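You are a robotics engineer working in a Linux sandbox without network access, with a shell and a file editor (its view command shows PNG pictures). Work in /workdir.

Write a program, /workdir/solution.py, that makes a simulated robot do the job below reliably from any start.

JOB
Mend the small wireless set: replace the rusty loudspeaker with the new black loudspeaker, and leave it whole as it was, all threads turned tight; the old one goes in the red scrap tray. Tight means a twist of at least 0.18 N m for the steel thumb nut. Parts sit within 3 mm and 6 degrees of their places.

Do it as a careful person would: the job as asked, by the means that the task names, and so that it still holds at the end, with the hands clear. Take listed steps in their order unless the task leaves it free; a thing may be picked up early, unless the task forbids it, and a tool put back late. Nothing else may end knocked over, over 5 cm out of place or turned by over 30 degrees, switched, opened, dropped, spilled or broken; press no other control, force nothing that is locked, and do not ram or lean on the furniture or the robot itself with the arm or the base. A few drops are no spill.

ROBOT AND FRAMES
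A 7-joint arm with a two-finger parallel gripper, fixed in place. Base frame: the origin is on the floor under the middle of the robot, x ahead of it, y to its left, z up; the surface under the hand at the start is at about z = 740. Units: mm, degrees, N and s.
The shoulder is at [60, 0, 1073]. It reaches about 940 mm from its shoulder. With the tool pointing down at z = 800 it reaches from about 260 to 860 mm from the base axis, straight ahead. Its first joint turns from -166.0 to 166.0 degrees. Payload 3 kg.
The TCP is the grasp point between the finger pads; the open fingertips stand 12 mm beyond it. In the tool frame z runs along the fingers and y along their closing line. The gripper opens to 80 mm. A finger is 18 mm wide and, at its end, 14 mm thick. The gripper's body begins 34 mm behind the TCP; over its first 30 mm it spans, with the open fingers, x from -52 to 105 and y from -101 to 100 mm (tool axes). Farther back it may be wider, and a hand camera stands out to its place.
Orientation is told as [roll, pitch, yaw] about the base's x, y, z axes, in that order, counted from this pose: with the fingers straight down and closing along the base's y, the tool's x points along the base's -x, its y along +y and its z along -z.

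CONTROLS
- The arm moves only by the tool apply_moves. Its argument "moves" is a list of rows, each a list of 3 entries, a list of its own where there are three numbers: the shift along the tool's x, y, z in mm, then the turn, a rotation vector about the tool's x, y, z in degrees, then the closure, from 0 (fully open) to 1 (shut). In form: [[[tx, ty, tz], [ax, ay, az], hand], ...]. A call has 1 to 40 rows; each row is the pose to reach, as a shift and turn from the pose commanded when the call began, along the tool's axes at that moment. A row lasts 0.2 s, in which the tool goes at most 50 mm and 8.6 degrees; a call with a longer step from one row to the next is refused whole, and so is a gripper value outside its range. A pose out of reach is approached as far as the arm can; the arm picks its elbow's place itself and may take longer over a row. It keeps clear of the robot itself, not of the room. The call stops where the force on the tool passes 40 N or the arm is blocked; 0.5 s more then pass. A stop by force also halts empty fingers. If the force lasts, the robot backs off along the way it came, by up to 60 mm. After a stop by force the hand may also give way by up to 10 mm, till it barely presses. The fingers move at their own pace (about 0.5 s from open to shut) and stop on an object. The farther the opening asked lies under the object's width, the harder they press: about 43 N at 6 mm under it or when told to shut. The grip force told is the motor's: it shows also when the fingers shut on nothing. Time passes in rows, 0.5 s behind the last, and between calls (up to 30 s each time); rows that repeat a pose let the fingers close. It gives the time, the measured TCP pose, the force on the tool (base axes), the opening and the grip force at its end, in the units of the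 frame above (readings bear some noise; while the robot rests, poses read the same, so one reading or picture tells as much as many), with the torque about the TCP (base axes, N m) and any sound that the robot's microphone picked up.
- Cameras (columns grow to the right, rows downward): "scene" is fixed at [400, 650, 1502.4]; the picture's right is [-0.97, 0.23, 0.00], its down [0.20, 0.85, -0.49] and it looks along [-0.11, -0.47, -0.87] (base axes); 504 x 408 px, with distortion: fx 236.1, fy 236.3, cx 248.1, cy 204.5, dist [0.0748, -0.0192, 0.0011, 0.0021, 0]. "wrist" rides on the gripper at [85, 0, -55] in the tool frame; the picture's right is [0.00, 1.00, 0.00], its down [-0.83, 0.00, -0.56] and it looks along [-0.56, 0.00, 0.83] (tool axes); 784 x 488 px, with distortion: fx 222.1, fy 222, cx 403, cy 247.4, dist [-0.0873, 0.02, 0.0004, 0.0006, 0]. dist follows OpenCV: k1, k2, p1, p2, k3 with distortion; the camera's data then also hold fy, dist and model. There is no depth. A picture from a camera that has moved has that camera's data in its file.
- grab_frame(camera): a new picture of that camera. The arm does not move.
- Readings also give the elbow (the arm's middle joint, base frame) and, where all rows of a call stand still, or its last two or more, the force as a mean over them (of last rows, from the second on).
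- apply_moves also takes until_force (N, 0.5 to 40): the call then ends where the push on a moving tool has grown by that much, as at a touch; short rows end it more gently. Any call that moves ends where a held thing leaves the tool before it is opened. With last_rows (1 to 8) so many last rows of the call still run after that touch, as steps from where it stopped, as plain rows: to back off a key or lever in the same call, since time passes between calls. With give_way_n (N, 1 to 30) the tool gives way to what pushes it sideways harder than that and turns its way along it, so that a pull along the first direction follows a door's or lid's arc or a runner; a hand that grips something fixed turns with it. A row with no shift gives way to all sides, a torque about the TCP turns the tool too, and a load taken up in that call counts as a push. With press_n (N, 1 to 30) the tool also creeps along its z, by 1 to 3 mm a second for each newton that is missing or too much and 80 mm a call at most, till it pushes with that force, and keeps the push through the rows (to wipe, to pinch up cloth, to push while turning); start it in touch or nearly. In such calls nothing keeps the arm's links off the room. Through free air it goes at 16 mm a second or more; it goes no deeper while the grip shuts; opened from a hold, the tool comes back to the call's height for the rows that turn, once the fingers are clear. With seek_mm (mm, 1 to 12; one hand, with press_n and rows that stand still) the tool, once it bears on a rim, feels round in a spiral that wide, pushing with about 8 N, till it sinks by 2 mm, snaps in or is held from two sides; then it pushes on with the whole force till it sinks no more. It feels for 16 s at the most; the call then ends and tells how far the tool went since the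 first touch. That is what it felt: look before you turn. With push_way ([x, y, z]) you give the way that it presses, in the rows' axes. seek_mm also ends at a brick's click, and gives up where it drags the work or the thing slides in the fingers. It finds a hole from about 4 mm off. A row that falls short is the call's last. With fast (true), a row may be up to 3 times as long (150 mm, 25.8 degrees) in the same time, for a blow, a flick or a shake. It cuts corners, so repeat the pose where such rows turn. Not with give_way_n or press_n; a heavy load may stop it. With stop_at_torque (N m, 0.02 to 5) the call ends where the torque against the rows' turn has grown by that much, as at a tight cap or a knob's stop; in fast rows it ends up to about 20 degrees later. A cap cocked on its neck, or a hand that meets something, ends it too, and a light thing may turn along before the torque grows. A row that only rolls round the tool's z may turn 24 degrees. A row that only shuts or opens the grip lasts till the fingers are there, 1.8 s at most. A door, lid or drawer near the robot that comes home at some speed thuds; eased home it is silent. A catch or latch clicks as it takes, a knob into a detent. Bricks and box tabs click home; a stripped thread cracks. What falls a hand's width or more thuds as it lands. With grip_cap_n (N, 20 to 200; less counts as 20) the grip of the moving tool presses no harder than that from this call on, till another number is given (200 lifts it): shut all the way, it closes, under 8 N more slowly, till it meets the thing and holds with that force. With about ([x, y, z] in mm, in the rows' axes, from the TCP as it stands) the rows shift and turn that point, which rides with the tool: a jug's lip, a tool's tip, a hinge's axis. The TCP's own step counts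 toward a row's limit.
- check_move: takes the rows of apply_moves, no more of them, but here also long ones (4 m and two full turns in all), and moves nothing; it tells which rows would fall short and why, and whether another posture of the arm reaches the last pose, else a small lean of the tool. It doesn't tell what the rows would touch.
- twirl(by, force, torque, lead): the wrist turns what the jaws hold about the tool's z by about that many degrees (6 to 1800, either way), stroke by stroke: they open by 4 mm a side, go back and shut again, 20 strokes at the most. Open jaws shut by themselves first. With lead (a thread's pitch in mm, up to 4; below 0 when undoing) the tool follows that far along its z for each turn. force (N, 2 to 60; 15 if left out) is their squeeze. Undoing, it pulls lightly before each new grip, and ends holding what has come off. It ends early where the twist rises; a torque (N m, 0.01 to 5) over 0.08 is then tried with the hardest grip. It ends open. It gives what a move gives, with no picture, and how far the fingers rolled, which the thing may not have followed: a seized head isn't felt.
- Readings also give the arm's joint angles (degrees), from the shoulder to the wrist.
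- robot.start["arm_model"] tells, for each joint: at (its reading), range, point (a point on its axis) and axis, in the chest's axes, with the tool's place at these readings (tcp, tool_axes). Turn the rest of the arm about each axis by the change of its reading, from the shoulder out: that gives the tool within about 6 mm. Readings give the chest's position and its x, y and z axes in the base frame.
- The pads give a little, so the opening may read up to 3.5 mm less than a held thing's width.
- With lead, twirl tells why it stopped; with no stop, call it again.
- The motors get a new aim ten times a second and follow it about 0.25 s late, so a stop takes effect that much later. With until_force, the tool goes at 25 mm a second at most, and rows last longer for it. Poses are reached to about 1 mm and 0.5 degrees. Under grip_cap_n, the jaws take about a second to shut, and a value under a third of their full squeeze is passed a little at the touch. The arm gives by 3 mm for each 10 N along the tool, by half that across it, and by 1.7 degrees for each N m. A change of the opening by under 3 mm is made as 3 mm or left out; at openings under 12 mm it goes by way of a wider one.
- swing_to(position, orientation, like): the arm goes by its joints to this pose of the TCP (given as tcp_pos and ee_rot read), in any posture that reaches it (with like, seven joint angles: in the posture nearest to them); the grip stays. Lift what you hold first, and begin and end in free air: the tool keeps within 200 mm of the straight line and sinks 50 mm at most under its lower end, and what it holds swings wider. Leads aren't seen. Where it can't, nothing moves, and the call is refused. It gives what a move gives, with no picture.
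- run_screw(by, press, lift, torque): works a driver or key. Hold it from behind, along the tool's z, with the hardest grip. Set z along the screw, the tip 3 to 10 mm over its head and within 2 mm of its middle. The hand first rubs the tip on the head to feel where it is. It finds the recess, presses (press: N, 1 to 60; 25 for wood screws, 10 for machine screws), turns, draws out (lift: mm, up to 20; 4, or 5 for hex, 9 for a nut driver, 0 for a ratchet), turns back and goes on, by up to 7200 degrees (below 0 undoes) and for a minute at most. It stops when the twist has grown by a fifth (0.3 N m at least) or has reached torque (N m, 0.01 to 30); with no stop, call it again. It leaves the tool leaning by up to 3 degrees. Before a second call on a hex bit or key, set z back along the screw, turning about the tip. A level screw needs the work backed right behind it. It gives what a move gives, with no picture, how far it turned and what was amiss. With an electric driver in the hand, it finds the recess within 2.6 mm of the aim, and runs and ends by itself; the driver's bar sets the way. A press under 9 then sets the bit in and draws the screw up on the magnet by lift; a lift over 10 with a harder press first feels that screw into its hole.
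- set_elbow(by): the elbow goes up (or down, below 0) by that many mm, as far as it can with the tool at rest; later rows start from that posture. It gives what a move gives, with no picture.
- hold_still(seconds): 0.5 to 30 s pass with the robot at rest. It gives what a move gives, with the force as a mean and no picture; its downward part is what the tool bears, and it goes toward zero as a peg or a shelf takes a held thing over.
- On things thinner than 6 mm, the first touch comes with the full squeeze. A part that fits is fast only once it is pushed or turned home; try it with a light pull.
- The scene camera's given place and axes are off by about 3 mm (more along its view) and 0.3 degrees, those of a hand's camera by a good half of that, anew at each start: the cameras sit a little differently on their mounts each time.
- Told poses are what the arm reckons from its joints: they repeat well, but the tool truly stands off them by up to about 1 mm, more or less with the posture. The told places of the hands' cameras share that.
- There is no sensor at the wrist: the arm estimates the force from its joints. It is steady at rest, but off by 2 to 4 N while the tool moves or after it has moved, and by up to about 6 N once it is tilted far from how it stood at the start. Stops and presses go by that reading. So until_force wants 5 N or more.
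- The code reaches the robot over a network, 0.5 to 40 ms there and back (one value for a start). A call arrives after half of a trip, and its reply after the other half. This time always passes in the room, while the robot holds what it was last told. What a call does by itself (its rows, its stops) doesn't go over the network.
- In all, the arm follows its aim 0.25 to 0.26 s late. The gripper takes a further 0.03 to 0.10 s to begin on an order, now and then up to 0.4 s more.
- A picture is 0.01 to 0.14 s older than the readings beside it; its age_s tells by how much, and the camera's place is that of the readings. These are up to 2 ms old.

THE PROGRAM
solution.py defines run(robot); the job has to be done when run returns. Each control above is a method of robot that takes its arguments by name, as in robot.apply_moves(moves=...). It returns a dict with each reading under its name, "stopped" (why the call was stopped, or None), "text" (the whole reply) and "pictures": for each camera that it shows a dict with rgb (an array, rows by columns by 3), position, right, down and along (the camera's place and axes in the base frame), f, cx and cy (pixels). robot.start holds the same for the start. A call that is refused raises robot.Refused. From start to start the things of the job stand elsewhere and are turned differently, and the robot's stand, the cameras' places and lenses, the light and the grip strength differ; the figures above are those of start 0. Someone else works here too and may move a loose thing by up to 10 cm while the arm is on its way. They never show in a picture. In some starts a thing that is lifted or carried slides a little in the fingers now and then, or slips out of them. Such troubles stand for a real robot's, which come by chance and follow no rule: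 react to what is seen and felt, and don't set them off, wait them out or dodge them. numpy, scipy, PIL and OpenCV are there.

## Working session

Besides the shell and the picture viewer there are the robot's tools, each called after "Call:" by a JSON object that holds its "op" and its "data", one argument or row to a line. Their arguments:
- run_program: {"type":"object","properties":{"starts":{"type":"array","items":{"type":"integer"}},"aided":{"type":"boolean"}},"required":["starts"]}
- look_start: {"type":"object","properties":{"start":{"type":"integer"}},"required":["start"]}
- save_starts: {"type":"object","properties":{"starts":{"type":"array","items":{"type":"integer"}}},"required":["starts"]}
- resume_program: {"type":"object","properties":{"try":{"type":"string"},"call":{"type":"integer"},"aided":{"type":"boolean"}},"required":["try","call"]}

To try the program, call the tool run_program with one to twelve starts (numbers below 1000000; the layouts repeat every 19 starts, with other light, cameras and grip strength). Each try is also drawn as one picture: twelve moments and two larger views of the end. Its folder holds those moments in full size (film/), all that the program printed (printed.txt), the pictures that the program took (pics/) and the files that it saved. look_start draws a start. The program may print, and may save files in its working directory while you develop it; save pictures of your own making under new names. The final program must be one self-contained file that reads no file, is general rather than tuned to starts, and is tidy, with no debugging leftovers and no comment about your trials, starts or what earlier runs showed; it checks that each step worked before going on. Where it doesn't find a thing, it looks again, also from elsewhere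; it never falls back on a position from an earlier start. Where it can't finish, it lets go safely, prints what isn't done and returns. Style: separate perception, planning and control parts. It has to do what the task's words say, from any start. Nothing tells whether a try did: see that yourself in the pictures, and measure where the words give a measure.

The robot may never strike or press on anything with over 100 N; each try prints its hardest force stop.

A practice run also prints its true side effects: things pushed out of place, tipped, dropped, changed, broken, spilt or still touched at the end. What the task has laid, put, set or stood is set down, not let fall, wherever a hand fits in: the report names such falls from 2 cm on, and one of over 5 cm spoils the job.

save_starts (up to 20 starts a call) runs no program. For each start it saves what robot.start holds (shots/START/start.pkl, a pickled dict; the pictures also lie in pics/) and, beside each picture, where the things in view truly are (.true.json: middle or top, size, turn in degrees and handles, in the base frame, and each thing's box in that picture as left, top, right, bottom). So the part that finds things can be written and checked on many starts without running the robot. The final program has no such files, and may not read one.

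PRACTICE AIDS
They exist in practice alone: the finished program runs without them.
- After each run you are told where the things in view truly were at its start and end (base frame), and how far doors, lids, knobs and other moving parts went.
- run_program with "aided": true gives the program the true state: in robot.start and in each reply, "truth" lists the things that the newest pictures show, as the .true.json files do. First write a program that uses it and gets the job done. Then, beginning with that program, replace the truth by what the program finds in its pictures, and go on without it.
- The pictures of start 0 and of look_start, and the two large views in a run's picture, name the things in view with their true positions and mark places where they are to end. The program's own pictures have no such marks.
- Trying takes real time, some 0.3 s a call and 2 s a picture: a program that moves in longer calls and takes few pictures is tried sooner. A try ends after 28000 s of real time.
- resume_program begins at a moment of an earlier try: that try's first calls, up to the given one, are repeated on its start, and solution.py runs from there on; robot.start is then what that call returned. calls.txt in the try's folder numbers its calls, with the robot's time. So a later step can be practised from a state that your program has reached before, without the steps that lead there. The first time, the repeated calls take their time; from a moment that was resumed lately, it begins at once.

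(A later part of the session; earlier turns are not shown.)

View /workdir/v/a.png

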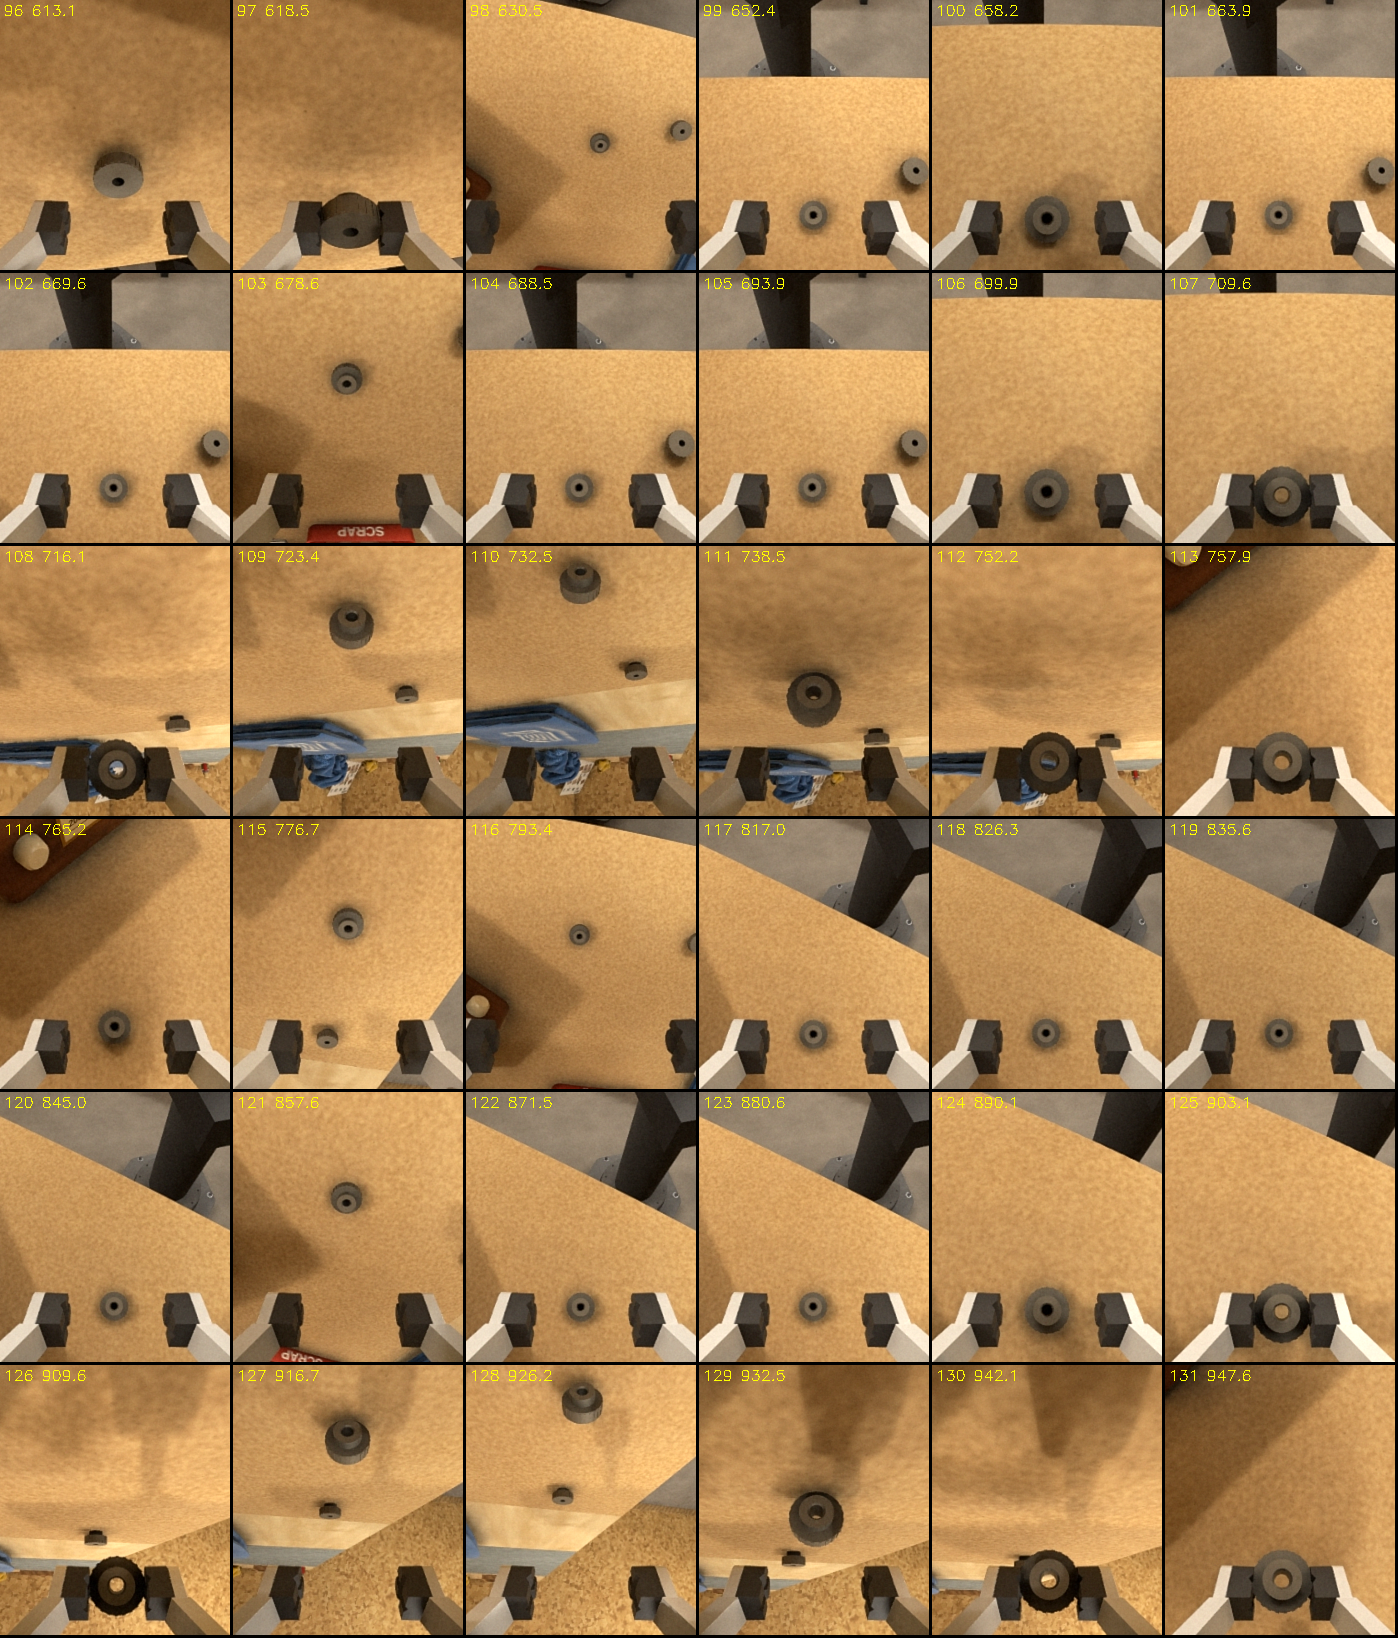

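View /workdir/v/b.png

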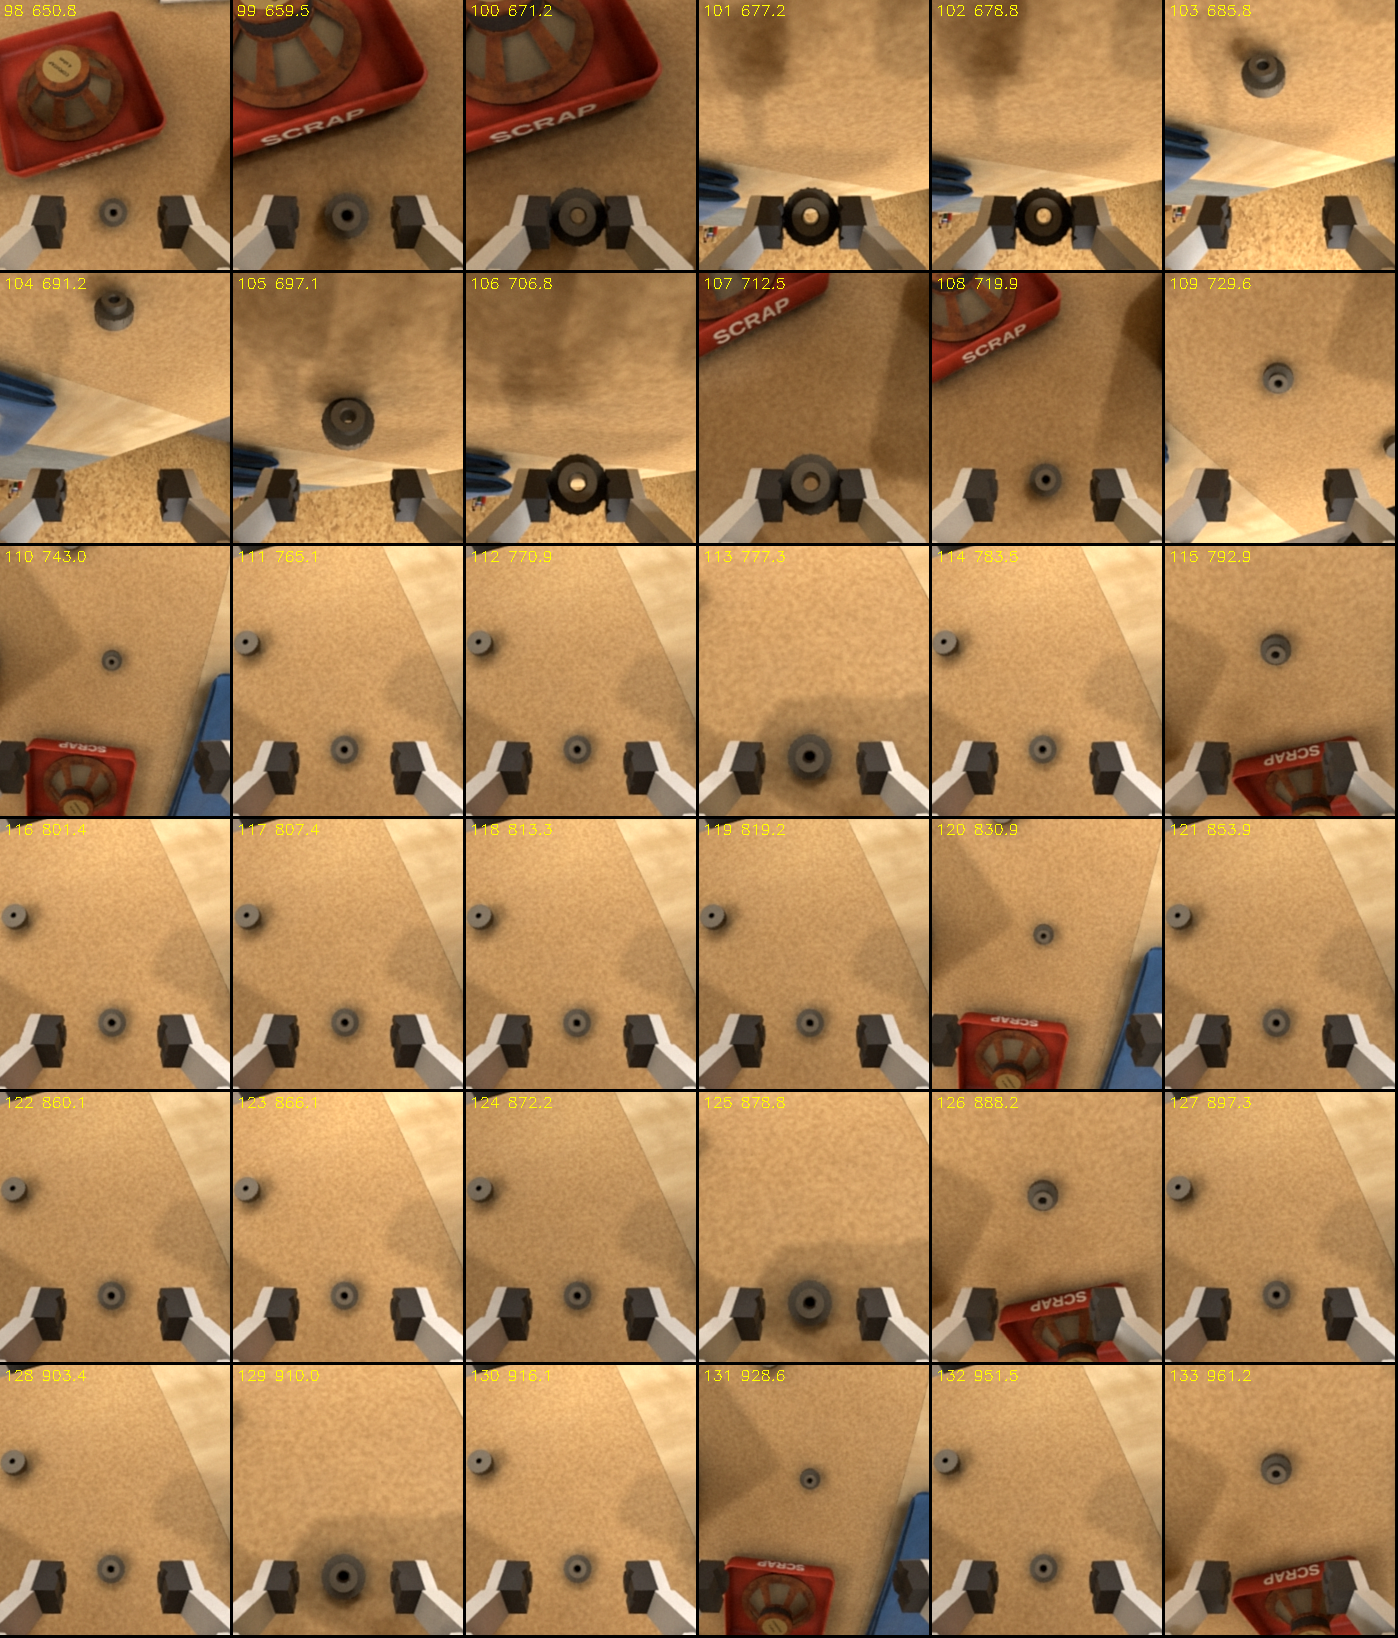

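```bash
cd /workdir; ls; wc -l src/*; cat src/b_shapes.py
```

```text
__pycache__
build.sh
calls.py
chk.py
dev.py
dr.py
e1.py
e2.py
e3.py
e4.py
e5.py
ed.py
final_v1.py
fit.py
geo.py
lg.sh
lib0.py
mont.py
old
pics
pr.py
pr2.py
q.py
runs
shots
solution.py
src
src_bak_0710
start0
t1.py
t10.py
t2.py
t3.py
t4.py
t5.py
t6.py
t7.py
t8.py
t9.py
test.sh
tests
ul.py
us.py
v
   157 src/a_geometry.py
   324 src/b_shapes.py
   602 src/c_vision.py
   384 src/d_planning.py
   179 src/e_control.py
   593 src/f_job.py
    78 src/z_dev.py
  2317 total
# =============================================================================
# Shapes: the parts of the set and the hand
# =============================================================================

TABLE = 740.0                # height of the bench top
STUD_U = 72.0                # the two studs stand at +-STUD_U along the cabinet
THREAD = 6.0                 # a nut comes off after rising this far, one mm a turn
SLOT_PITCH = 15.0            # of the slots in the back cover
STUD_TOP, RIM_TOP, TRAY_FLOOR = 116.0, 101.0, 4.0      # these and the seats are heights over the table
SEATS = {"speaker": 10.0, "clamp": 14.0, "shelf": 62.0, "cover": 96.0, "nut": 100.0}


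class Shape:
    """A thing's solids, the edges that show in a picture and spots of known colour.

    The origin is in the middle of its foot.  `inside` tells whether the inside of
    an outline is brighter (+1) or darker (-1) than the outside; 0 is unknown.
    """

    def __init__(self, name, symmetry=360.0, tilts=(0,)):
        self.name = name
        self.tilts = tilts              # the attitudes in which it can come to rest
        self.symmetry = symmetry        # turn after which it looks the same; 0 if round
        self.solids = []
        self.edges = np.empty((0, 10))  # point, tangent, way to the brighter side, spacing
        self.flanks = []                # side outlines of round bodies: foot, top, radius
        self.spots = []                 # colour name, point
        self.repeats = [0.0]            # shifts along x after which much of the outline still fits

    def line(self, start, end, inside=0, spacing=4.0):
        start, end = np.array(start, float), np.array(end, float)
        length = np.linalg.norm(end - start)
        count = max(1, round(length / spacing))
        tangent = (end - start) / length
        rows = [np.r_[start + (end - start) * (k + 0.5) / count, tangent,
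                      inside * np.cross(UP, tangent), length / count] for k in range(count)]
        self.edges = np.vstack([self.edges, rows])

    def ring(self, radius, z, at=(0, 0), inside=0, arc=(0, 360)):
        sweep = arc[1] - arc[0]
        count = max(2, round(np.clip(radius * 2.5, 20, 80) * sweep / 360))
        angles = arc[0] + sweep * (np.arange(count) + 0.5) / count
        rows = [np.r_[radius * direction(a) + (*at, z), direction(a + 90), -inside * direction(a),
                      radius * np.radians(sweep) / count] for a in angles]
        self.edges = np.vstack([self.edges, rows])

    def rectangle(self, half_x, half_y, z, at=(0, 0), inside=0, margin=1.5, spacing=4.0):
        """The four sides, ending `margin` short of the corners."""
        corners = np.array([(half_x, -half_y, z), (half_x, half_y, z),
                            (-half_x, half_y, z), (-half_x, -half_y, z)]) + (*at, 0)
        for start, end in zip(corners, np.roll(corners, -1, axis=0)):
            inset = unit(end - start) * margin
            self.line(start + inset, end - inset, inside, spacing)

    def cylinder(self, radius, foot, top, at=(0, 0), flanks=True):
        self.solids.append(Solid.round((radius, foot), (radius, top), at=at))
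        if flanks:
            self.flanks.append((np.array([*at, foot]), np.array([*at, top]), radius))

    def paint(self, colour, points):
        self.spots += [(colour, np.array(point, float)) for point in points]

    def outline(self, eye):
        """The edge rows that the thing itself does not hide from the eye."""
        rows = [self.edges]
        for foot, top, radius in self.flanks:
            length = np.linalg.norm(top - foot)
            axis = (top - foot) / length
            toward = (eye - foot) - axis * ((eye - foot) @ axis)
            share = radius / np.linalg.norm(toward)
            if share < 0.8:
                toward = unit(toward)
                count = max(2, round(length / 2.5))
                for side in (-1, 1):
                    out = share * toward + side * np.sqrt(1 - share ** 2) * np.cross(axis, toward)
                    rows.append([np.r_[foot + axis * along + radius * out, axis, 0, 0, 0, length / count]
                                 for along in np.linspace(1, length - 1, count)])
        rows = np.vstack(rows)
        return rows[~self.hides(eye, rows[:, :3], -0.3)]

    def hides(self, eye, points, grow):
        hidden = np.zeros(len(points), bool)
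        for solid in self.solids:
            hidden |= solid.hides(eye, points, grow)
        return hidden

    def distance(self, points):
        return np.min([solid.distance(points) for solid in self.solids], axis=0)

    @cached_property
    def corners(self):
        return np.vstack([solid.corners for solid in self.solids])

    @cached_property
    def cloud(self):
        """Points that fill the solids, for collision tests."""
        points = [self.corners]
        for solid in self.solids:
            axes = [np.linspace(low, high, max(3, int((high - low) / 8) + 2))
                    for low, high in zip(solid.corners.min(axis=0), solid.corners.max(axis=0))]
            lattice = np.stack(np.meshgrid(*axes), axis=-1).reshape(-1, 3)
            points.append(lattice[np.abs(solid.distance(lattice) + 4) < 4.1])
        return np.vstack(points)

    @cached_property
    def extent(self):
        return float(np.linalg.norm(self.corners, axis=1).max())

    def resting(self, tilt):
        """The pose in which it lies on a level surface at height 0, tipped by `tilt`."""
        pose = frame(pitch=tilt)
        return raised(pose, -carry(pose, self.corners)[:, 2].min())


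def around(radius, z, count=8):
    return [radius * direction(360 * k / count) + UP * z for k in range(count)]


def grid(xs, ys, z):
    return [(x, y, z) for x in xs for y in ys]


def cabinet_shape(closed):
    """The cabinet; the inner edge of its rim shows clearly only while the cover is off."""
    shape = Shape("cabinet", symmetry=180)
    outer_u, outer_v, corner, inner_u, inner_v = 124.5, 89.5, 18.5, 115.0, 80.0
    shape.rectangle(outer_u, outer_v, RIM_TOP, margin=corner, spacing=5)
    if not closed:
        shape.rectangle(inner_u, inner_v, RIM_TOP, margin=4, spacing=5)
    for side in (-1, 1):
        shape.solids += [Solid.box((side * inner_u, side * outer_u), (-inner_v, inner_v), (0, RIM_TOP)),
                         Solid.box((-inner_u, inner_u), (side * inner_v, side * outer_v), (0, RIM_TOP))]
        shape.cylinder(3.0, 10, STUD_TOP, at=(side * STUD_U, 0), flanks=False)
    for angle in (0, 90, 180, 270):
        sign = np.sign(direction(angle + 45)[:2])
        shape.ring(corner, RIM_TOP, at=sign * (outer_u - corner, outer_v - corner), arc=(angle, angle + 90))
        shape.solids.append(Solid.box(sign[0] * np.array([104, 115]), sign[1] * np.array([69, 80]), (10, 96)))
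    return shape


def cover_shape():
    shape = Shape("cover", symmetry=180)
    shape.solids.append(Solid.box((-113.5, 113.5), (-78.5, 78.5), (0, 4)))
    shape.cylinder(11.0, 4, 23, flanks=False)
    shape.repeats = np.arange(-6, 7) * SLOT_PITCH
    for u in shape.repeats:
        for v in (-48, 48):
            shape.rectangle(2.5, 18, 4, at=(u, v), inside=-1, margin=1.5, spacing=8)
    return shape


def nut_shape():
    shape = Shape("nut", symmetry=0, tilts=(0, 48, 90, 180))
    shape.cylinder(13.0, 6, 15)
    shape.cylinder(7.5, 0, 6, flanks=False)
    for radius, z in ((13.0, 15), (13.0, 6), (7.5, 0), (3.2, 0), (3.2, 15)):
        shape.ring(radius, z)
    shape.paint("grey", around(8, 15) + around(5.5, 0))
    return shape


def clamp_shape():
    shape = Shape("clamp", symmetry=0, tilts=(0, 104))
    shape.cylinder(19.0, 0, 4, flanks=False)
    shape.cylinder(8.0, 4, 48)
    for radius, z in ((19.0, 4), (19.0, 0), (8.0, 48), (3.5, 0), (3.5, 48)):
        shape.ring(radius, z)
    shape.paint("grey", around(14, 4) + around(14, 0) + around(6, 48, 4) + around(8, 20, 6) + around(8, 36, 6))
    return shape


def shelf_shape():
    """The plate with its handle, the battery pack, the module and two spacers."""
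    shape = Shape("shelf")
    plate = 5.6
    shape.solids += [Solid.box((-92, 92), (-64, 64), (0, plate)),
                     Solid.box((-28, 28), (-5, 5), (plate, 30)),
                     Solid.box((-40, 40), (-63, -23), (plate, 24)),
                     Solid.box((-33, 33), (24, 61), (plate, 22))]
    shape.rectangle(92, 63.9, plate)
    for side in (-1, 1):
        at = (side * STUD_U, 0)
        shape.cylinder(8.5, plate, 33.9, at=at)
        shape.ring(8.5, 33.9, at=at)
        shape.ring(8.5, plate, at=at, inside=-1)
        shape.ring(3.8, 33.9, at=at, inside=-1)
    shape.paint("blue", grid((-28, -14, 0, 14, 28), (-52, -34), 24))
    shape.paint("red", grid((-22, -11, 0, 11, 22), (34, 51), 22))
    return shape


def speaker_shape(colour):
    shape = Shape("speaker", symmetry=0)
    shape.cylinder(60.0, 0, 4, flanks=False)
    shape.solids.append(Solid.round((50, 4), (22, 30)))
    shape.cylinder(26.0, 30, 48, flanks=False)
    shape.ring(60.0, 4)
    shape.ring(26.0, 48)
    shape.ring(18.0, 48, inside=1)
    shape.paint(colour, around(56, 4, 12) + around(22, 48))
    return shape


def tray_shape():
    shape = Shape("tray", symmetry=90)
    for side in (-1, 1):
        shape.solids += [Solid.box((side * 75, side * 78), (-75, 75), (0, 28.5)),
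                         Solid.box((-75, 75), (side * 75, side * 78), (0, 28.5))]
    for z in (0, 28.5):
        shape.rectangle(78, 78, z, margin=14)
    shape.paint("red", grid((-66, -33, 0, 33, 66), (-66, 66), TRAY_FLOOR) + grid((-66, 66), (-33, 0, 33), TRAY_FLOOR))
    return shape


@lru_cache(maxsize=None)
def hand_shape(width, sweep=0.0):
    """The hand in the tool frame with the fingers `width` apart, and the room they cross in shutting by `sweep`."""
    shape = Shape("hand")
    fingertip = ((9, 0, 14.5, 12), (9, 0, 14.5, -6))
    finger = ((9, 3, 15, -6), (12, 10, 26.5, -24), (12, 0, 26.5, -34))
    palm = ((16, 95, -33.6), (18.3, 99, -37), (19.5, 103, -44), (31.6, 103, -100))
    for side in (-1, 1):
        for levels in (fingertip, finger):
            shape.solids.append(Solid([(x, side * (width / 2 + y), z) for half, inner, outer, z in levels
                                       for x in (-half, half) for y in (inner - sweep / 2, outer)]))
    shape.solids += [Solid([(i * x, j * y, z) for x, y, z in palm for i in (-1, 1) for j in (-1, 1)]),
                     Solid.box((-52, -20), (-17, 17), (-83, -44))]
    return shape


def camera_shape():
    """The hand camera and the wrist in the tool frame; neither shows in the camera's pictures."""
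    shape = Shape("camera")
    shape.solids += [Solid([(x, y, z) for x, z in ((90, -47), (70, -60), (107, -70), (89, -82)) for y in (-17, 17)]),
                     Solid([(x, y, z) for x, z in ((20, -92), (20, -106), (80, -62), (80, -76)) for y in (-7, 7)]),
                     Solid.round((48, -100), (50, -150)),
                     Solid.round((50, -150), (80, -180), (80, -280))]
    return shape


CABINET, CLOSED_CABINET = cabinet_shape(closed=False), cabinet_shape(closed=True)
COVER, NUT, CLAMP, SHELF = cover_shape(), nut_shape(), clamp_shape(), shelf_shape()
OLD_SPEAKER, NEW_SPEAKER = speaker_shape("rust"), speaker_shape("grey")
TRAY, CAMERA = tray_shape(), camera_shape()


# =============================================================================
# The scene: what is where
# =============================================================================

class Trouble(Exception):
    """A step has not worked."""


class Dropped(Trouble):
    """The held part has left the fingers."""


class Part:
    """A loose thing.  `seat` is its proper pose in the cabinet's frame."""

    def __init__(self, name, shape, pose, seat=None):
        self.name, self.shape, self.pose, self.seat = name, shape, pose, seat
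        self.kind = shape.name
        self.seated = seat is not None
        self.astray = False       # it was let go or has fallen, and may lie in any way
        self.in_hand = None       # its pose in the tool frame while it is held
        self.grip = None          # how it was last taken
        self.views = []           # in which it was seen lying astray

    @property
    def small(self):
        return len(self.shape.tilts) > 1

    @property
    def toppled(self):
        return self.small and tilt_of(self.pose) > 20

    @property
    def propped(self):
        """Whether a large part leans or lies on something other than the bench."""
        return not self.small and (tilt_of(self.pose) > 3 or self.pose[2, 3] > TABLE + 7)


class Scene:
    def __init__(self):
        self.parts = []
        self.cabinet = self.cover = self.tray = self.bench = None

    @property
    def held(self):
        return next((part for part in self.parts if part.in_hand is not None), None)

    def add(self, name, shape, pose):
        self.parts.append(Part(name, shape, pose))
        return self.parts[-1]

    def add_seated(self, name, shape, along=0.0):
        seat = frame((along, 0, SEATS[shape.name]))
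        self.parts.append(Part(name, shape, self.cabinet.pose @ seat, seat))
        return self.parts[-1]

    def seat_of(self, part):
        return self.cabinet.pose @ part.seat

    def place_cabinet(self, pose):
        """Set the cabinet's pose; what sits in it goes along."""
        self.cabinet.pose = frame((*pose[:2, 3], TABLE), yaw_of(pose))
        for part in self.parts:
            if part.seated:
                part.pose = self.seat_of(part)

    def over_cabinet(self, pose):
        return bool(np.all(np.abs(carry(inverse(self.cabinet.pose), pose[:3, 3])[:2]) < (124, 89)))

    def in_tray(self, speaker):
        offset = carry(inverse(self.tray.pose), speaker.pose[:3, 3])
        return np.abs(offset[:2]).max() < 19 and offset[2] < TRAY_FLOOR + 5 and tilt_of(speaker.pose) < 6

    def things(self, *skipped):
        """(shape, pose) of all that lies about."""
        return [(part.shape, part.pose) for part in self.parts if part not in skipped and part.in_hand is None]
```

```bash
cd /workdir; cat src/d_planning.py
```

```text
# =============================================================================
# Planning
# =============================================================================

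class Kinematics:
    """Joint angles for tool poses, with the elbow as nearly straight up as can be."""

    LEAST_BEND, EASY_BEND = 42.0, 60.0      # of the elbow; a stretched arm feels and moves less well
    FREE = [0, 1, 3, 4, 5, 6]

    def __init__(self, start):
        model = start["arm_model"]
        self.points = np.array(model["point"]) + start["chest position"]
        self.axes = unit(np.array(model["axis"]))
        self.at, self.limits = np.array(model["at"]), np.array(model["range"])
        self.tool = tool_frame(start["tcp_pos"], *start["ee_rot"][::-1])
        self.foot = self.points[0] * (1, 1, 0)

    def polar(self, position):
        """Distance and bearing from the first joint's axis."""
        offset = (position - self.foot)[:2]
        return float(np.linalg.norm(offset)), heading(offset)

    def place(self, radius, bearing, height):
        return self.foot + radius * direction(bearing) + UP * height

    def twist(self, tool, near=None):
        """The tool's turn against the arm's plane, which is roughly the last joint's angle."""
        near = self.limits[6].mean() if near is None else near
        return near + wrap(self.polar(tool[:3, 3])[1] - tool_angles(tool)[0] - near)

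    def _chain(self, joints):
        turn, shift, points, axes = np.eye(3), np.zeros(3), [], []
        for point, axis, angle in zip(self.points, self.axes, np.radians(joints - self.at)):
            points.append(turn @ point + shift)
            axes.append(turn @ axis)
            turn = turn @ cv2.Rodrigues(axis * angle)[0]
            shift = points[-1] - turn @ point
        return turn @ self.tool[:3, :3], turn @ self.tool[:3, 3] + shift, np.array(points), np.array(axes)

    def posture(self, tool, spare=7.0):
        """The joint angles that reach the pose with some room to spare at their limits, or None."""
        middle, half_range = self.limits.mean(axis=1), np.ptp(self.limits, axis=1) / 2
        for swivel in (0, -20, 20, -40, 40):
            joints = self._solve(tool, swivel)
            if joints is None:
                return None
            joints = middle + wrap(joints - middle)
            if np.all(np.abs(joints - middle) < half_range - spare):
                return joints
        return None

    def _solve(self, tool, swivel):
        joints = np.array([self.polar(tool[:3, 3])[1], 25, swivel, 90, 0, 65, self.twist(tool)], float)
        for _ in range(25):
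            turn, position, points, axes = self._chain(joints)
            error = np.r_[tool[:3, 3] - position, 300 * cv2.Rodrigues(tool[:3, :3] @ turn.T)[0].ravel()]
            if np.linalg.norm(error) < 0.3:
                return joints if joints[3] > self.LEAST_BEND else None
            slopes = np.c_[np.cross(axes, position - points), 300 * axes][self.FREE]
            step = np.degrees(np.linalg.solve(slopes @ slopes.T + 20 * np.eye(6), slopes @ error))
            joints[self.FREE] += step * min(1, 25 / np.abs(step).max())
        return None

    def strain(self, tool):
        """How awkward the pose is for the arm; infinite if it is out of reach."""
        joints = self.posture(tool)
        if joints is None:
            return np.inf
        return 0.6 * max(self.EASY_BEND - joints[3], 0) + 0.15 * abs(joints[2])

    def drawn_in(self, tool):
        """The pose, brought toward the robot as far as needed to be in easy reach."""
        inward = -direction(self.polar(tool[:3, 3])[1])
        for distance in range(0, 400, 10):
            joints = self._solve(shifted(tool, inward * distance), 0)
            if joints is not None and joints[3] > self.LEAST_BEND + 6:
                return shifted(tool, inward * distance)
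        raise Trouble("a pose is out of reach")


class Grip:
    """How a kind of part is held: TCP height over its foot, finger opening, width when shut (None if unknown)."""

    def __init__(self, height, opening, width):
        self.height, self.opening, self.width = height, opening, width
        self.hand = hand_shape(opening, opening - (width or 16))


GRIPS = {"nut": Grip(14.5, 44, 25.0), "cover": Grip(19.0, 44, 21.0), "shelf": Grip(22.0, 20, 9.5),
         "clamp": Grip(45.0, 28, 14.5), "speaker": Grip(49.0, 72, 51.0)}
TWIST = Grip(22.0, 44, 25.0)                        # for a nut under load: the fingertips stay clear of the cover
GRABS = {"nut": Grip(8.0, 44, None), "clamp": Grip(20.0, 74, None)}     # for a part that lies any way round
CLAMP_PITCH, CLAMP_ROLL, CLAMP_BITE = 24.0, 13.5, 10.5
SPEAKER_YAWS = (60, 120, 240, 300)                  # tool yaws at which the hand fits into the cabinet
BARRELS = {"nut": (6, 9, 15), "clamp": (20, 38, 48)}    # start, best place and end of what can be pinched, along the axis
LANDINGS = {"nut": (0, 8, 16, 24, 48, 60, 90, 98, 106), "clamp": (0, 10, 20, 30)}   # tilts from which it settles well


def clamp_grip(pose, yaw, roll=0.0):
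    """The tool pose that holds the top of a clamp's tube and leans away from the stud above it.

    Returns the pose and the middle of the gripped length.
    """
    pivot = carry(pose, (0, 0, 48 - CLAMP_BITE / 2))
    in_tool = np.array([2.5, 0, 12]) + tool_frame((0, 0, 0), 0, CLAMP_PITCH)[2, :3] * CLAMP_BITE / 2
    tool = tool_frame((0, 0, 0), yaw, CLAMP_PITCH, roll)
    return shifted(tool, pivot - carry(tool, in_tool)), pivot


def lowest(shape, pose):
    return float(carry(pose, shape.corners)[:, 2].min())


def overhang(part, tool):
    """How far the held part or the fingertips reach down under the TCP."""
    return max(12.0, tool[2, 3] - lowest(part.shape, tool @ part.in_hand))


def headroom(tool, shape, pose):
    """How far the hand stays over the surface on which the shape rests at `pose`."""
    return min(lowest(hand_shape(44), tool), lowest(CAMERA, tool) - 2) - lowest(shape, pose)


def leant(in_hand, angle):
    """The attitude of a held part when the hand leans by the angle from where it holds the part upright."""
    return leaning(inverse(in_hand), angle) @ in_hand


class Grasp:
    """Where and how to shut the fingers on a part."""

    def __init__(self, tool, grip):
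        self.tool, self.grip = tool, grip


class Placing:
    """Where to put the held part down, and in which attitude it gets there."""

    def __init__(self, spot, attitude):
        self.spot, self.attitude = spot, attitude
        self.upright = tilt_of(attitude) < 1

    def tool(self, part):
        """The tool's pose when the part first touches."""
        pose = self.spot @ self.attitude
        return raised(pose, self.spot[2, 3] - lowest(part.shape, pose)) @ inverse(part.in_hand)


class Planner:
    """Chooses grasps and places.  Its methods return None where there is no way."""

    def __init__(self, scene, kinematics):
        self.scene, self.kinematics = scene, kinematics

    def clearance(self, tool, grip, *skipped):
        """The room between the hand and everything else but the table.

        Unknown things may well be flat, so they never leave less than the least room that a grasp needs.
        """
        def room(points):
            points = carry(inverse(tool), points)
            points = points[(np.abs(points[:, :2]).max(axis=1) < 140) & (np.abs(points[:, 2] + 130) < 175)]
            return min(shape.distance(points).min(initial=30.0) for shape in (grip.hand, CAMERA))

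        rooms = [room(carry(pose, shape.cloud)) for shape, pose in self.scene.things(*skipped)
                 if gap(pose, tool) < shape.extent + 150 + 250 * np.hypot(*tool[:2, 2])]
        return min([max(room(self.scene.bench.clutter), 1.5), *rooms])

    def choose(self, options, grip, now, skipped=(), least=1.0, strain=100.0):
        """The best choice among (penalty, tool poses, choice) options with the `least` room and no more `strain`."""
        kinematics = self.kinematics
        best, cheapest = None, np.inf
        for penalty, tools, choice in sorted(options, key=lambda option: option[0]):
            if penalty >= cheapest:
                break
            twists = np.array([kinematics.twist(tool) for tool in (now, *tools)])
            cost = penalty + 0.1 * np.maximum(np.abs(twists[1:] + 45) - 110, 0).sum() + 0.02 * np.abs(np.diff(twists)).sum()
            if cost >= cheapest:
                continue
            room = min(self.clearance(tool, grip, *skipped) for tool in tools)
            cost += 20 - min(room, 20)
            if room >= least and cost < cheapest:
                worst = max(kinematics.strain(raised(tool, lift)) for tool in tools for lift in (0, 90))
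                if worst <= strain and cost + worst < cheapest:
                    best, cheapest = choice, cost + worst
        return best

    def _choose_grasp(self, tools, grip, now, skipped, least=1.0):
        options = [(penalty, poses, Grasp(poses[0], grip)) for penalty, *poses in tools]
        return self.choose(options, grip, now, skipped, least)

    # ---- grasps: each helper gives (penalty, tool pose) pairs ---------------

    def _from_above(self, part):
        """The usual ways to hold a part."""
        if part.kind == "clamp":
            return [(0, clamp_grip(part.pose, yaw)[0]) for yaw in self._yaws()]
        if part.kind == "shelf":
            turns = [(0, 0), (0, 180)]
        elif part.kind == "cover":
            turns = [(0.5 * abs(off), side + off) for side in (90, 270) for off in (0, -20, 20, -45, 45)]
        else:
            turns = [(0, yaw - yaw_of(part.pose)) for yaw in self._yaws()]
        return [(penalty, part.pose @ tool_frame(UP * GRIPS[part.kind].height, turn)) for penalty, turn in turns]

    def _yaws(self):
        return yaw_of(self.scene.cabinet.pose) + np.arange(0, 360, 15)

    def _into_cabinet(self, speaker_pose):
        position = carry(speaker_pose, UP * GRIPS["speaker"].height)
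        return [(0, tool_frame(position, yaw_of(self.scene.cabinet.pose) + turn, 2.0)) for turn in SPEAKER_YAWS]

    def _pinches(self, part):
        """Holds across a small part's axis; best are those that let it be set down most nearly upright."""
        start, best, end = BARRELS[part.kind]
        barrel = np.arange(start + 0.25, end, 0.5)[:, None] * UP
        way, lying = heading(part.pose[:3, 2]), 10 < tilt_of(part.pose) < 170
        yaws, turns = ((way, way + 180), (0,)) if lying else (self._yaws()[:1], range(0, 360, 30))
        for yaw, pitch, across, along in product(yaws, range(-32, 57, 4), (-5, -2.5, 0, 2.5, 5), (1, 4, 6, 8, 9.5)):
            tool = tool_frame(carry(part.pose, UP * best), yaw, pitch) @ frame((-across, 0, -along))
            in_hand = inverse(tool) @ part.pose
            bite = 0.5 * np.all(np.abs(carry(in_hand, barrel)[:, ::2] - (0, 3)) < 9, axis=1).sum()
            if bite >= 4.5 and headroom(tool, part.shape, part.pose) > 1.0:
                attitude = self._righted(part.shape, in_hand, 2.0)
                if attitude is not None:
                    penalty = tilt_of(attitude) + 3 * max(12 - bite, 0) + abs(across)
                    penalty += (0.05 if part.toppled else 0.4) * abs(pitch)
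                    for turn in turns:
                        yield penalty, moved(tool, (0, 0, 0, 0, 0, turn), frame(part.pose[:3, 3]))

    def _grabs(self, part):
        """Holds by which a small part that lies awkwardly can be taken to a better place."""
        middle = carry(part.pose, UP * GRABS[part.kind].height)
        for yaw, pitch, offset in product(self._yaws(), range(-24, 49, 8), (0, -5, 5)):
            tool = tool_frame(middle + offset * direction(yaw), yaw, pitch) @ frame((0, 0, -4))
            lift = max(2 - headroom(tool, part.shape, part.pose), 0)
            if lift < 8:
                yield 0.3 * abs(pitch) + abs(offset) + lift, raised(tool, lift)

    @staticmethod
    def _righted(shape, in_hand, room):
        """The most nearly upright attitude in which the hand can set a part down without touching the bench."""
        axis = in_hand[:3, 2]
        side = 1 if axis[0] > 0 else -1         # the way the hand is pitched when the part is upright
        for tilt in LANDINGS.get(shape.name, (0,)):
            for attitude in (leant(in_hand, -side * tilt), leant(in_hand, side * tilt)):
                tool = attitude @ inverse(in_hand)
                if tool[2, 2] < -0.4 and headroom(tool, shape, attitude) > room:
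                    return attitude
        return None

    def grasp_on_seat(self, part, now):
        """The grasp for a part that sits in the cabinet."""
        scene, grip = self.scene, TWIST if part.kind == "nut" else GRIPS[part.kind]
        if part.kind == "nut":
            position = carry(part.pose, UP * grip.height)
            tools = [(0, tool_frame(position, self.kinematics.polar(position)[1] + 45))]
        elif part.kind == "clamp":
            outward = yaw_of(scene.cabinet.pose) + (0 if part.seat[0, 3] > 0 else 180)
            tools = [(2 * abs(swing - 125), clamp_grip(part.pose, outward - side * swing, side * CLAMP_ROLL)[0],
                      clamp_grip(raised(part.pose, 20), outward - side * swing)[0])
                     for side in (-1, 1) for swing in (125, 121, 129)]
        elif part.kind == "speaker":
            tools = self._into_cabinet(part.pose)
        else:
            tools = self._from_above(part)
        stack = [other for other in scene.parts if other.seated] + [scene.cabinet]
        return self._choose_grasp(tools, grip, now, stack)

    def any_grasp(self, part, now):
        """A grasp by which to carry a part off, however it lies."""
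        if part.seated:
            return self.grasp_on_seat(part, now)
        grip = GRIPS[part.kind]
        grasp = None if part.toppled else self._choose_grasp(self._from_above(part), grip, now, [part])
        if part.kind in GRABS:
            grasp = (grasp or self._choose_grasp(self._pinches(part), grip, now, [part], 0.5)
                     or self._choose_grasp(self._grabs(part), GRABS[part.kind], now, [part], 0.5))
        return grasp

    def grasp_for_fitting(self, part, now):
        """A grasp on a part on the bench that also suits its seat."""
        if part.toppled or part.propped or self.scene.over_cabinet(part.pose):
            return None
        grip, seat = GRIPS[part.kind], self.scene.seat_of(part)
        if part.kind in GRABS:
            return self._choose_grasp(self._from_above(part), grip, now, [part])
        to_seat = seat @ inverse(part.pose)
        if part.kind == "speaker":
            tools = [(penalty, inverse(to_seat) @ tool) for penalty, tool in self._into_cabinet(seat)]
        else:
            tools = self._from_above(part)
        tools = [(penalty, tool, to_seat @ tool) for penalty, tool in tools if self.clearance(tool, grip, part) > 1]
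        return self._choose_grasp(tools, grip, now, [part], least=-2.0)

    # ---- places -------------------------------------------------------------

    def way_to_seat(self, part, now):
        """By how much the held part is to be turned on its seat, and how near to the seat the hand can bring it."""
        seat = self.scene.seat_of(part)
        small = part.kind in GRABS
        for height in range(0, 40 if small else 10, 2):
            options = [(0, [raised(turned(seat, turn), height) @ inverse(part.in_hand)], (turn, height))
                       for turn in (range(0, 360, 5) if small else (0,))]
            choice = self.choose(options, part.grip, now, least=1.0 if small else -2.0)
            if choice:
                return choice
        return None

    def place_in_tray(self, part, now):
        """Where the tray is far off, the hand leans outward to reach it."""
        tray = self.scene.tray.pose
        outward = self.kinematics.polar(tray[:3, 3])[1]
        held_yaw = tool_angles(inverse(part.in_hand))[0]
        ways = [(turn, 0, shift) for turn in range(0, 360, 15) for shift in (0, 8)]
        ways += [way for lean in range(6, 37, 3) for way in ((0, -lean, 8), (180, lean, 8))]
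        options = []
        for turn, lean, shift in ways:
            spot = frame(tray[:3, 3] + UP * TRAY_FLOOR - direction(outward) * shift, outward + turn - held_yaw)
            placing = Placing(spot, leant(part.in_hand, lean))
            options.append((abs(lean) + 0.3 * shift, [spot @ placing.attitude @ inverse(part.in_hand)], placing))
        return self.choose(options, part.grip, now)

    def parking_place(self, part, now, avoid=()):
        """A place on bare bench for the held part that leaves room for the larger parts still to come.

        A part that cannot be set upright yet is left with the hand turned sideways,
        where the wrist is freest to pitch for the next try.
        """
        scene, bench = self.scene, self.scene.bench
        attitude = self._righted(part.shape, part.in_hand, 0.5) if part.grip.width else None
        if attitude is None:
            attitude = shifted(part.pose, -part.pose[:3, 3])
        free = bench.bare.copy()
        for shape, pose in [*scene.things(), *avoid]:
            free &= ~bench.footprint(shape, pose, 15)
        if scene.cover.seated:
            for shape in (COVER, SHELF):
                if shape.extent > part.shape.extent:
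                    for pose in self._spots(shape, free)[:1]:
                        free &= ~bench.footprint(shape, pose, 10)
        spots = self._spots(part.shape, free, part.seat if part.kind == "clamp" else None, tilt_of(attitude) > 1)
        for (least, strain), spot in product(((12.0, 2.0), (4.0, 100.0)), spots):
            options = []
            for turn in range(0, 360, 180 if part.shape.symmetry else 15):
                placing = Placing(turned(spot, turn), attitude)
                tool = placing.tool(part)
                options.append((0 if placing.upright else 0.2 * abs(self.kinematics.twist(tool) + 90), [tool], placing))
            placing = self.choose(options, part.grip, now, least=least, strain=strain)
            if placing:
                return placing
        return None

    def _spots(self, shape, free, seat=None, roomy=False):
        """Poses within the free cells, the best first; the way from the seat is not to lead far over the cabinet."""
        bench = self.scene.bench

        def distances(cells):
            return cv2.distanceTransform(cells.astype(np.uint8), cv2.DIST_L2, 5) * bench.CELL

        radius = np.linalg.norm((bench.points - self.kinematics.foot)[..., :2], axis=-1)
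        to_cabinet = distances(~bench.footprint(CABINET, self.scene.cabinet.pose))
        small = shape.extent < 100
        cost = (0.1 if small else -0.01) * to_cabinet + 0.5 * np.maximum(130 - to_cabinet, 0)
        cost += 0.25 * small * np.maximum(165 - to_cabinet, 0)
        cost += 0.2 * np.maximum(np.abs(radius - 585) - 65, 0) + 60 * cv2.blur(bench.mat.astype(np.float32), (21, 21))
        if seat is not None:
            ways = unit(carry(inverse(self.scene.cabinet.pose @ seat), bench.points)[..., :2])
            cost += 0.5 * (((115, 80) - np.sign(ways) * seat[:2, 3]) / (np.abs(ways) + 1e-6)).min(axis=-1)
        room, wanted = distances(free), 110 if roomy else 45 if small else 25
        middle, size = len(bench.AXIS) // 2, int(shape.extent / bench.CELL) + 2
        window = slice(middle - size, middle + size + 1)
        spots = []
        for yaw in bench.facing + np.arange(0, 180, 15 if shape.symmetry else 180):
            margin = cv2.erode(room, bench.footprint(shape, frame(yaw=yaw))[window, window].astype(np.uint8))
            total = np.where((margin > 8) & (radius > 330) & (radius < 740),
                             cost + 1.5 * np.maximum(wanted - margin, 0), np.inf)[::2, ::2]
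            for index in np.argsort(total, axis=None)[:1200:6]:
                if np.isfinite(total.flat[index]):
                    spots.append((total.flat[index], *bench.points[::2, ::2].reshape(-1, 3)[index], yaw))
        return [frame(spot[1:4], spot[4]) for spot in sorted(spots)[:300]]
```

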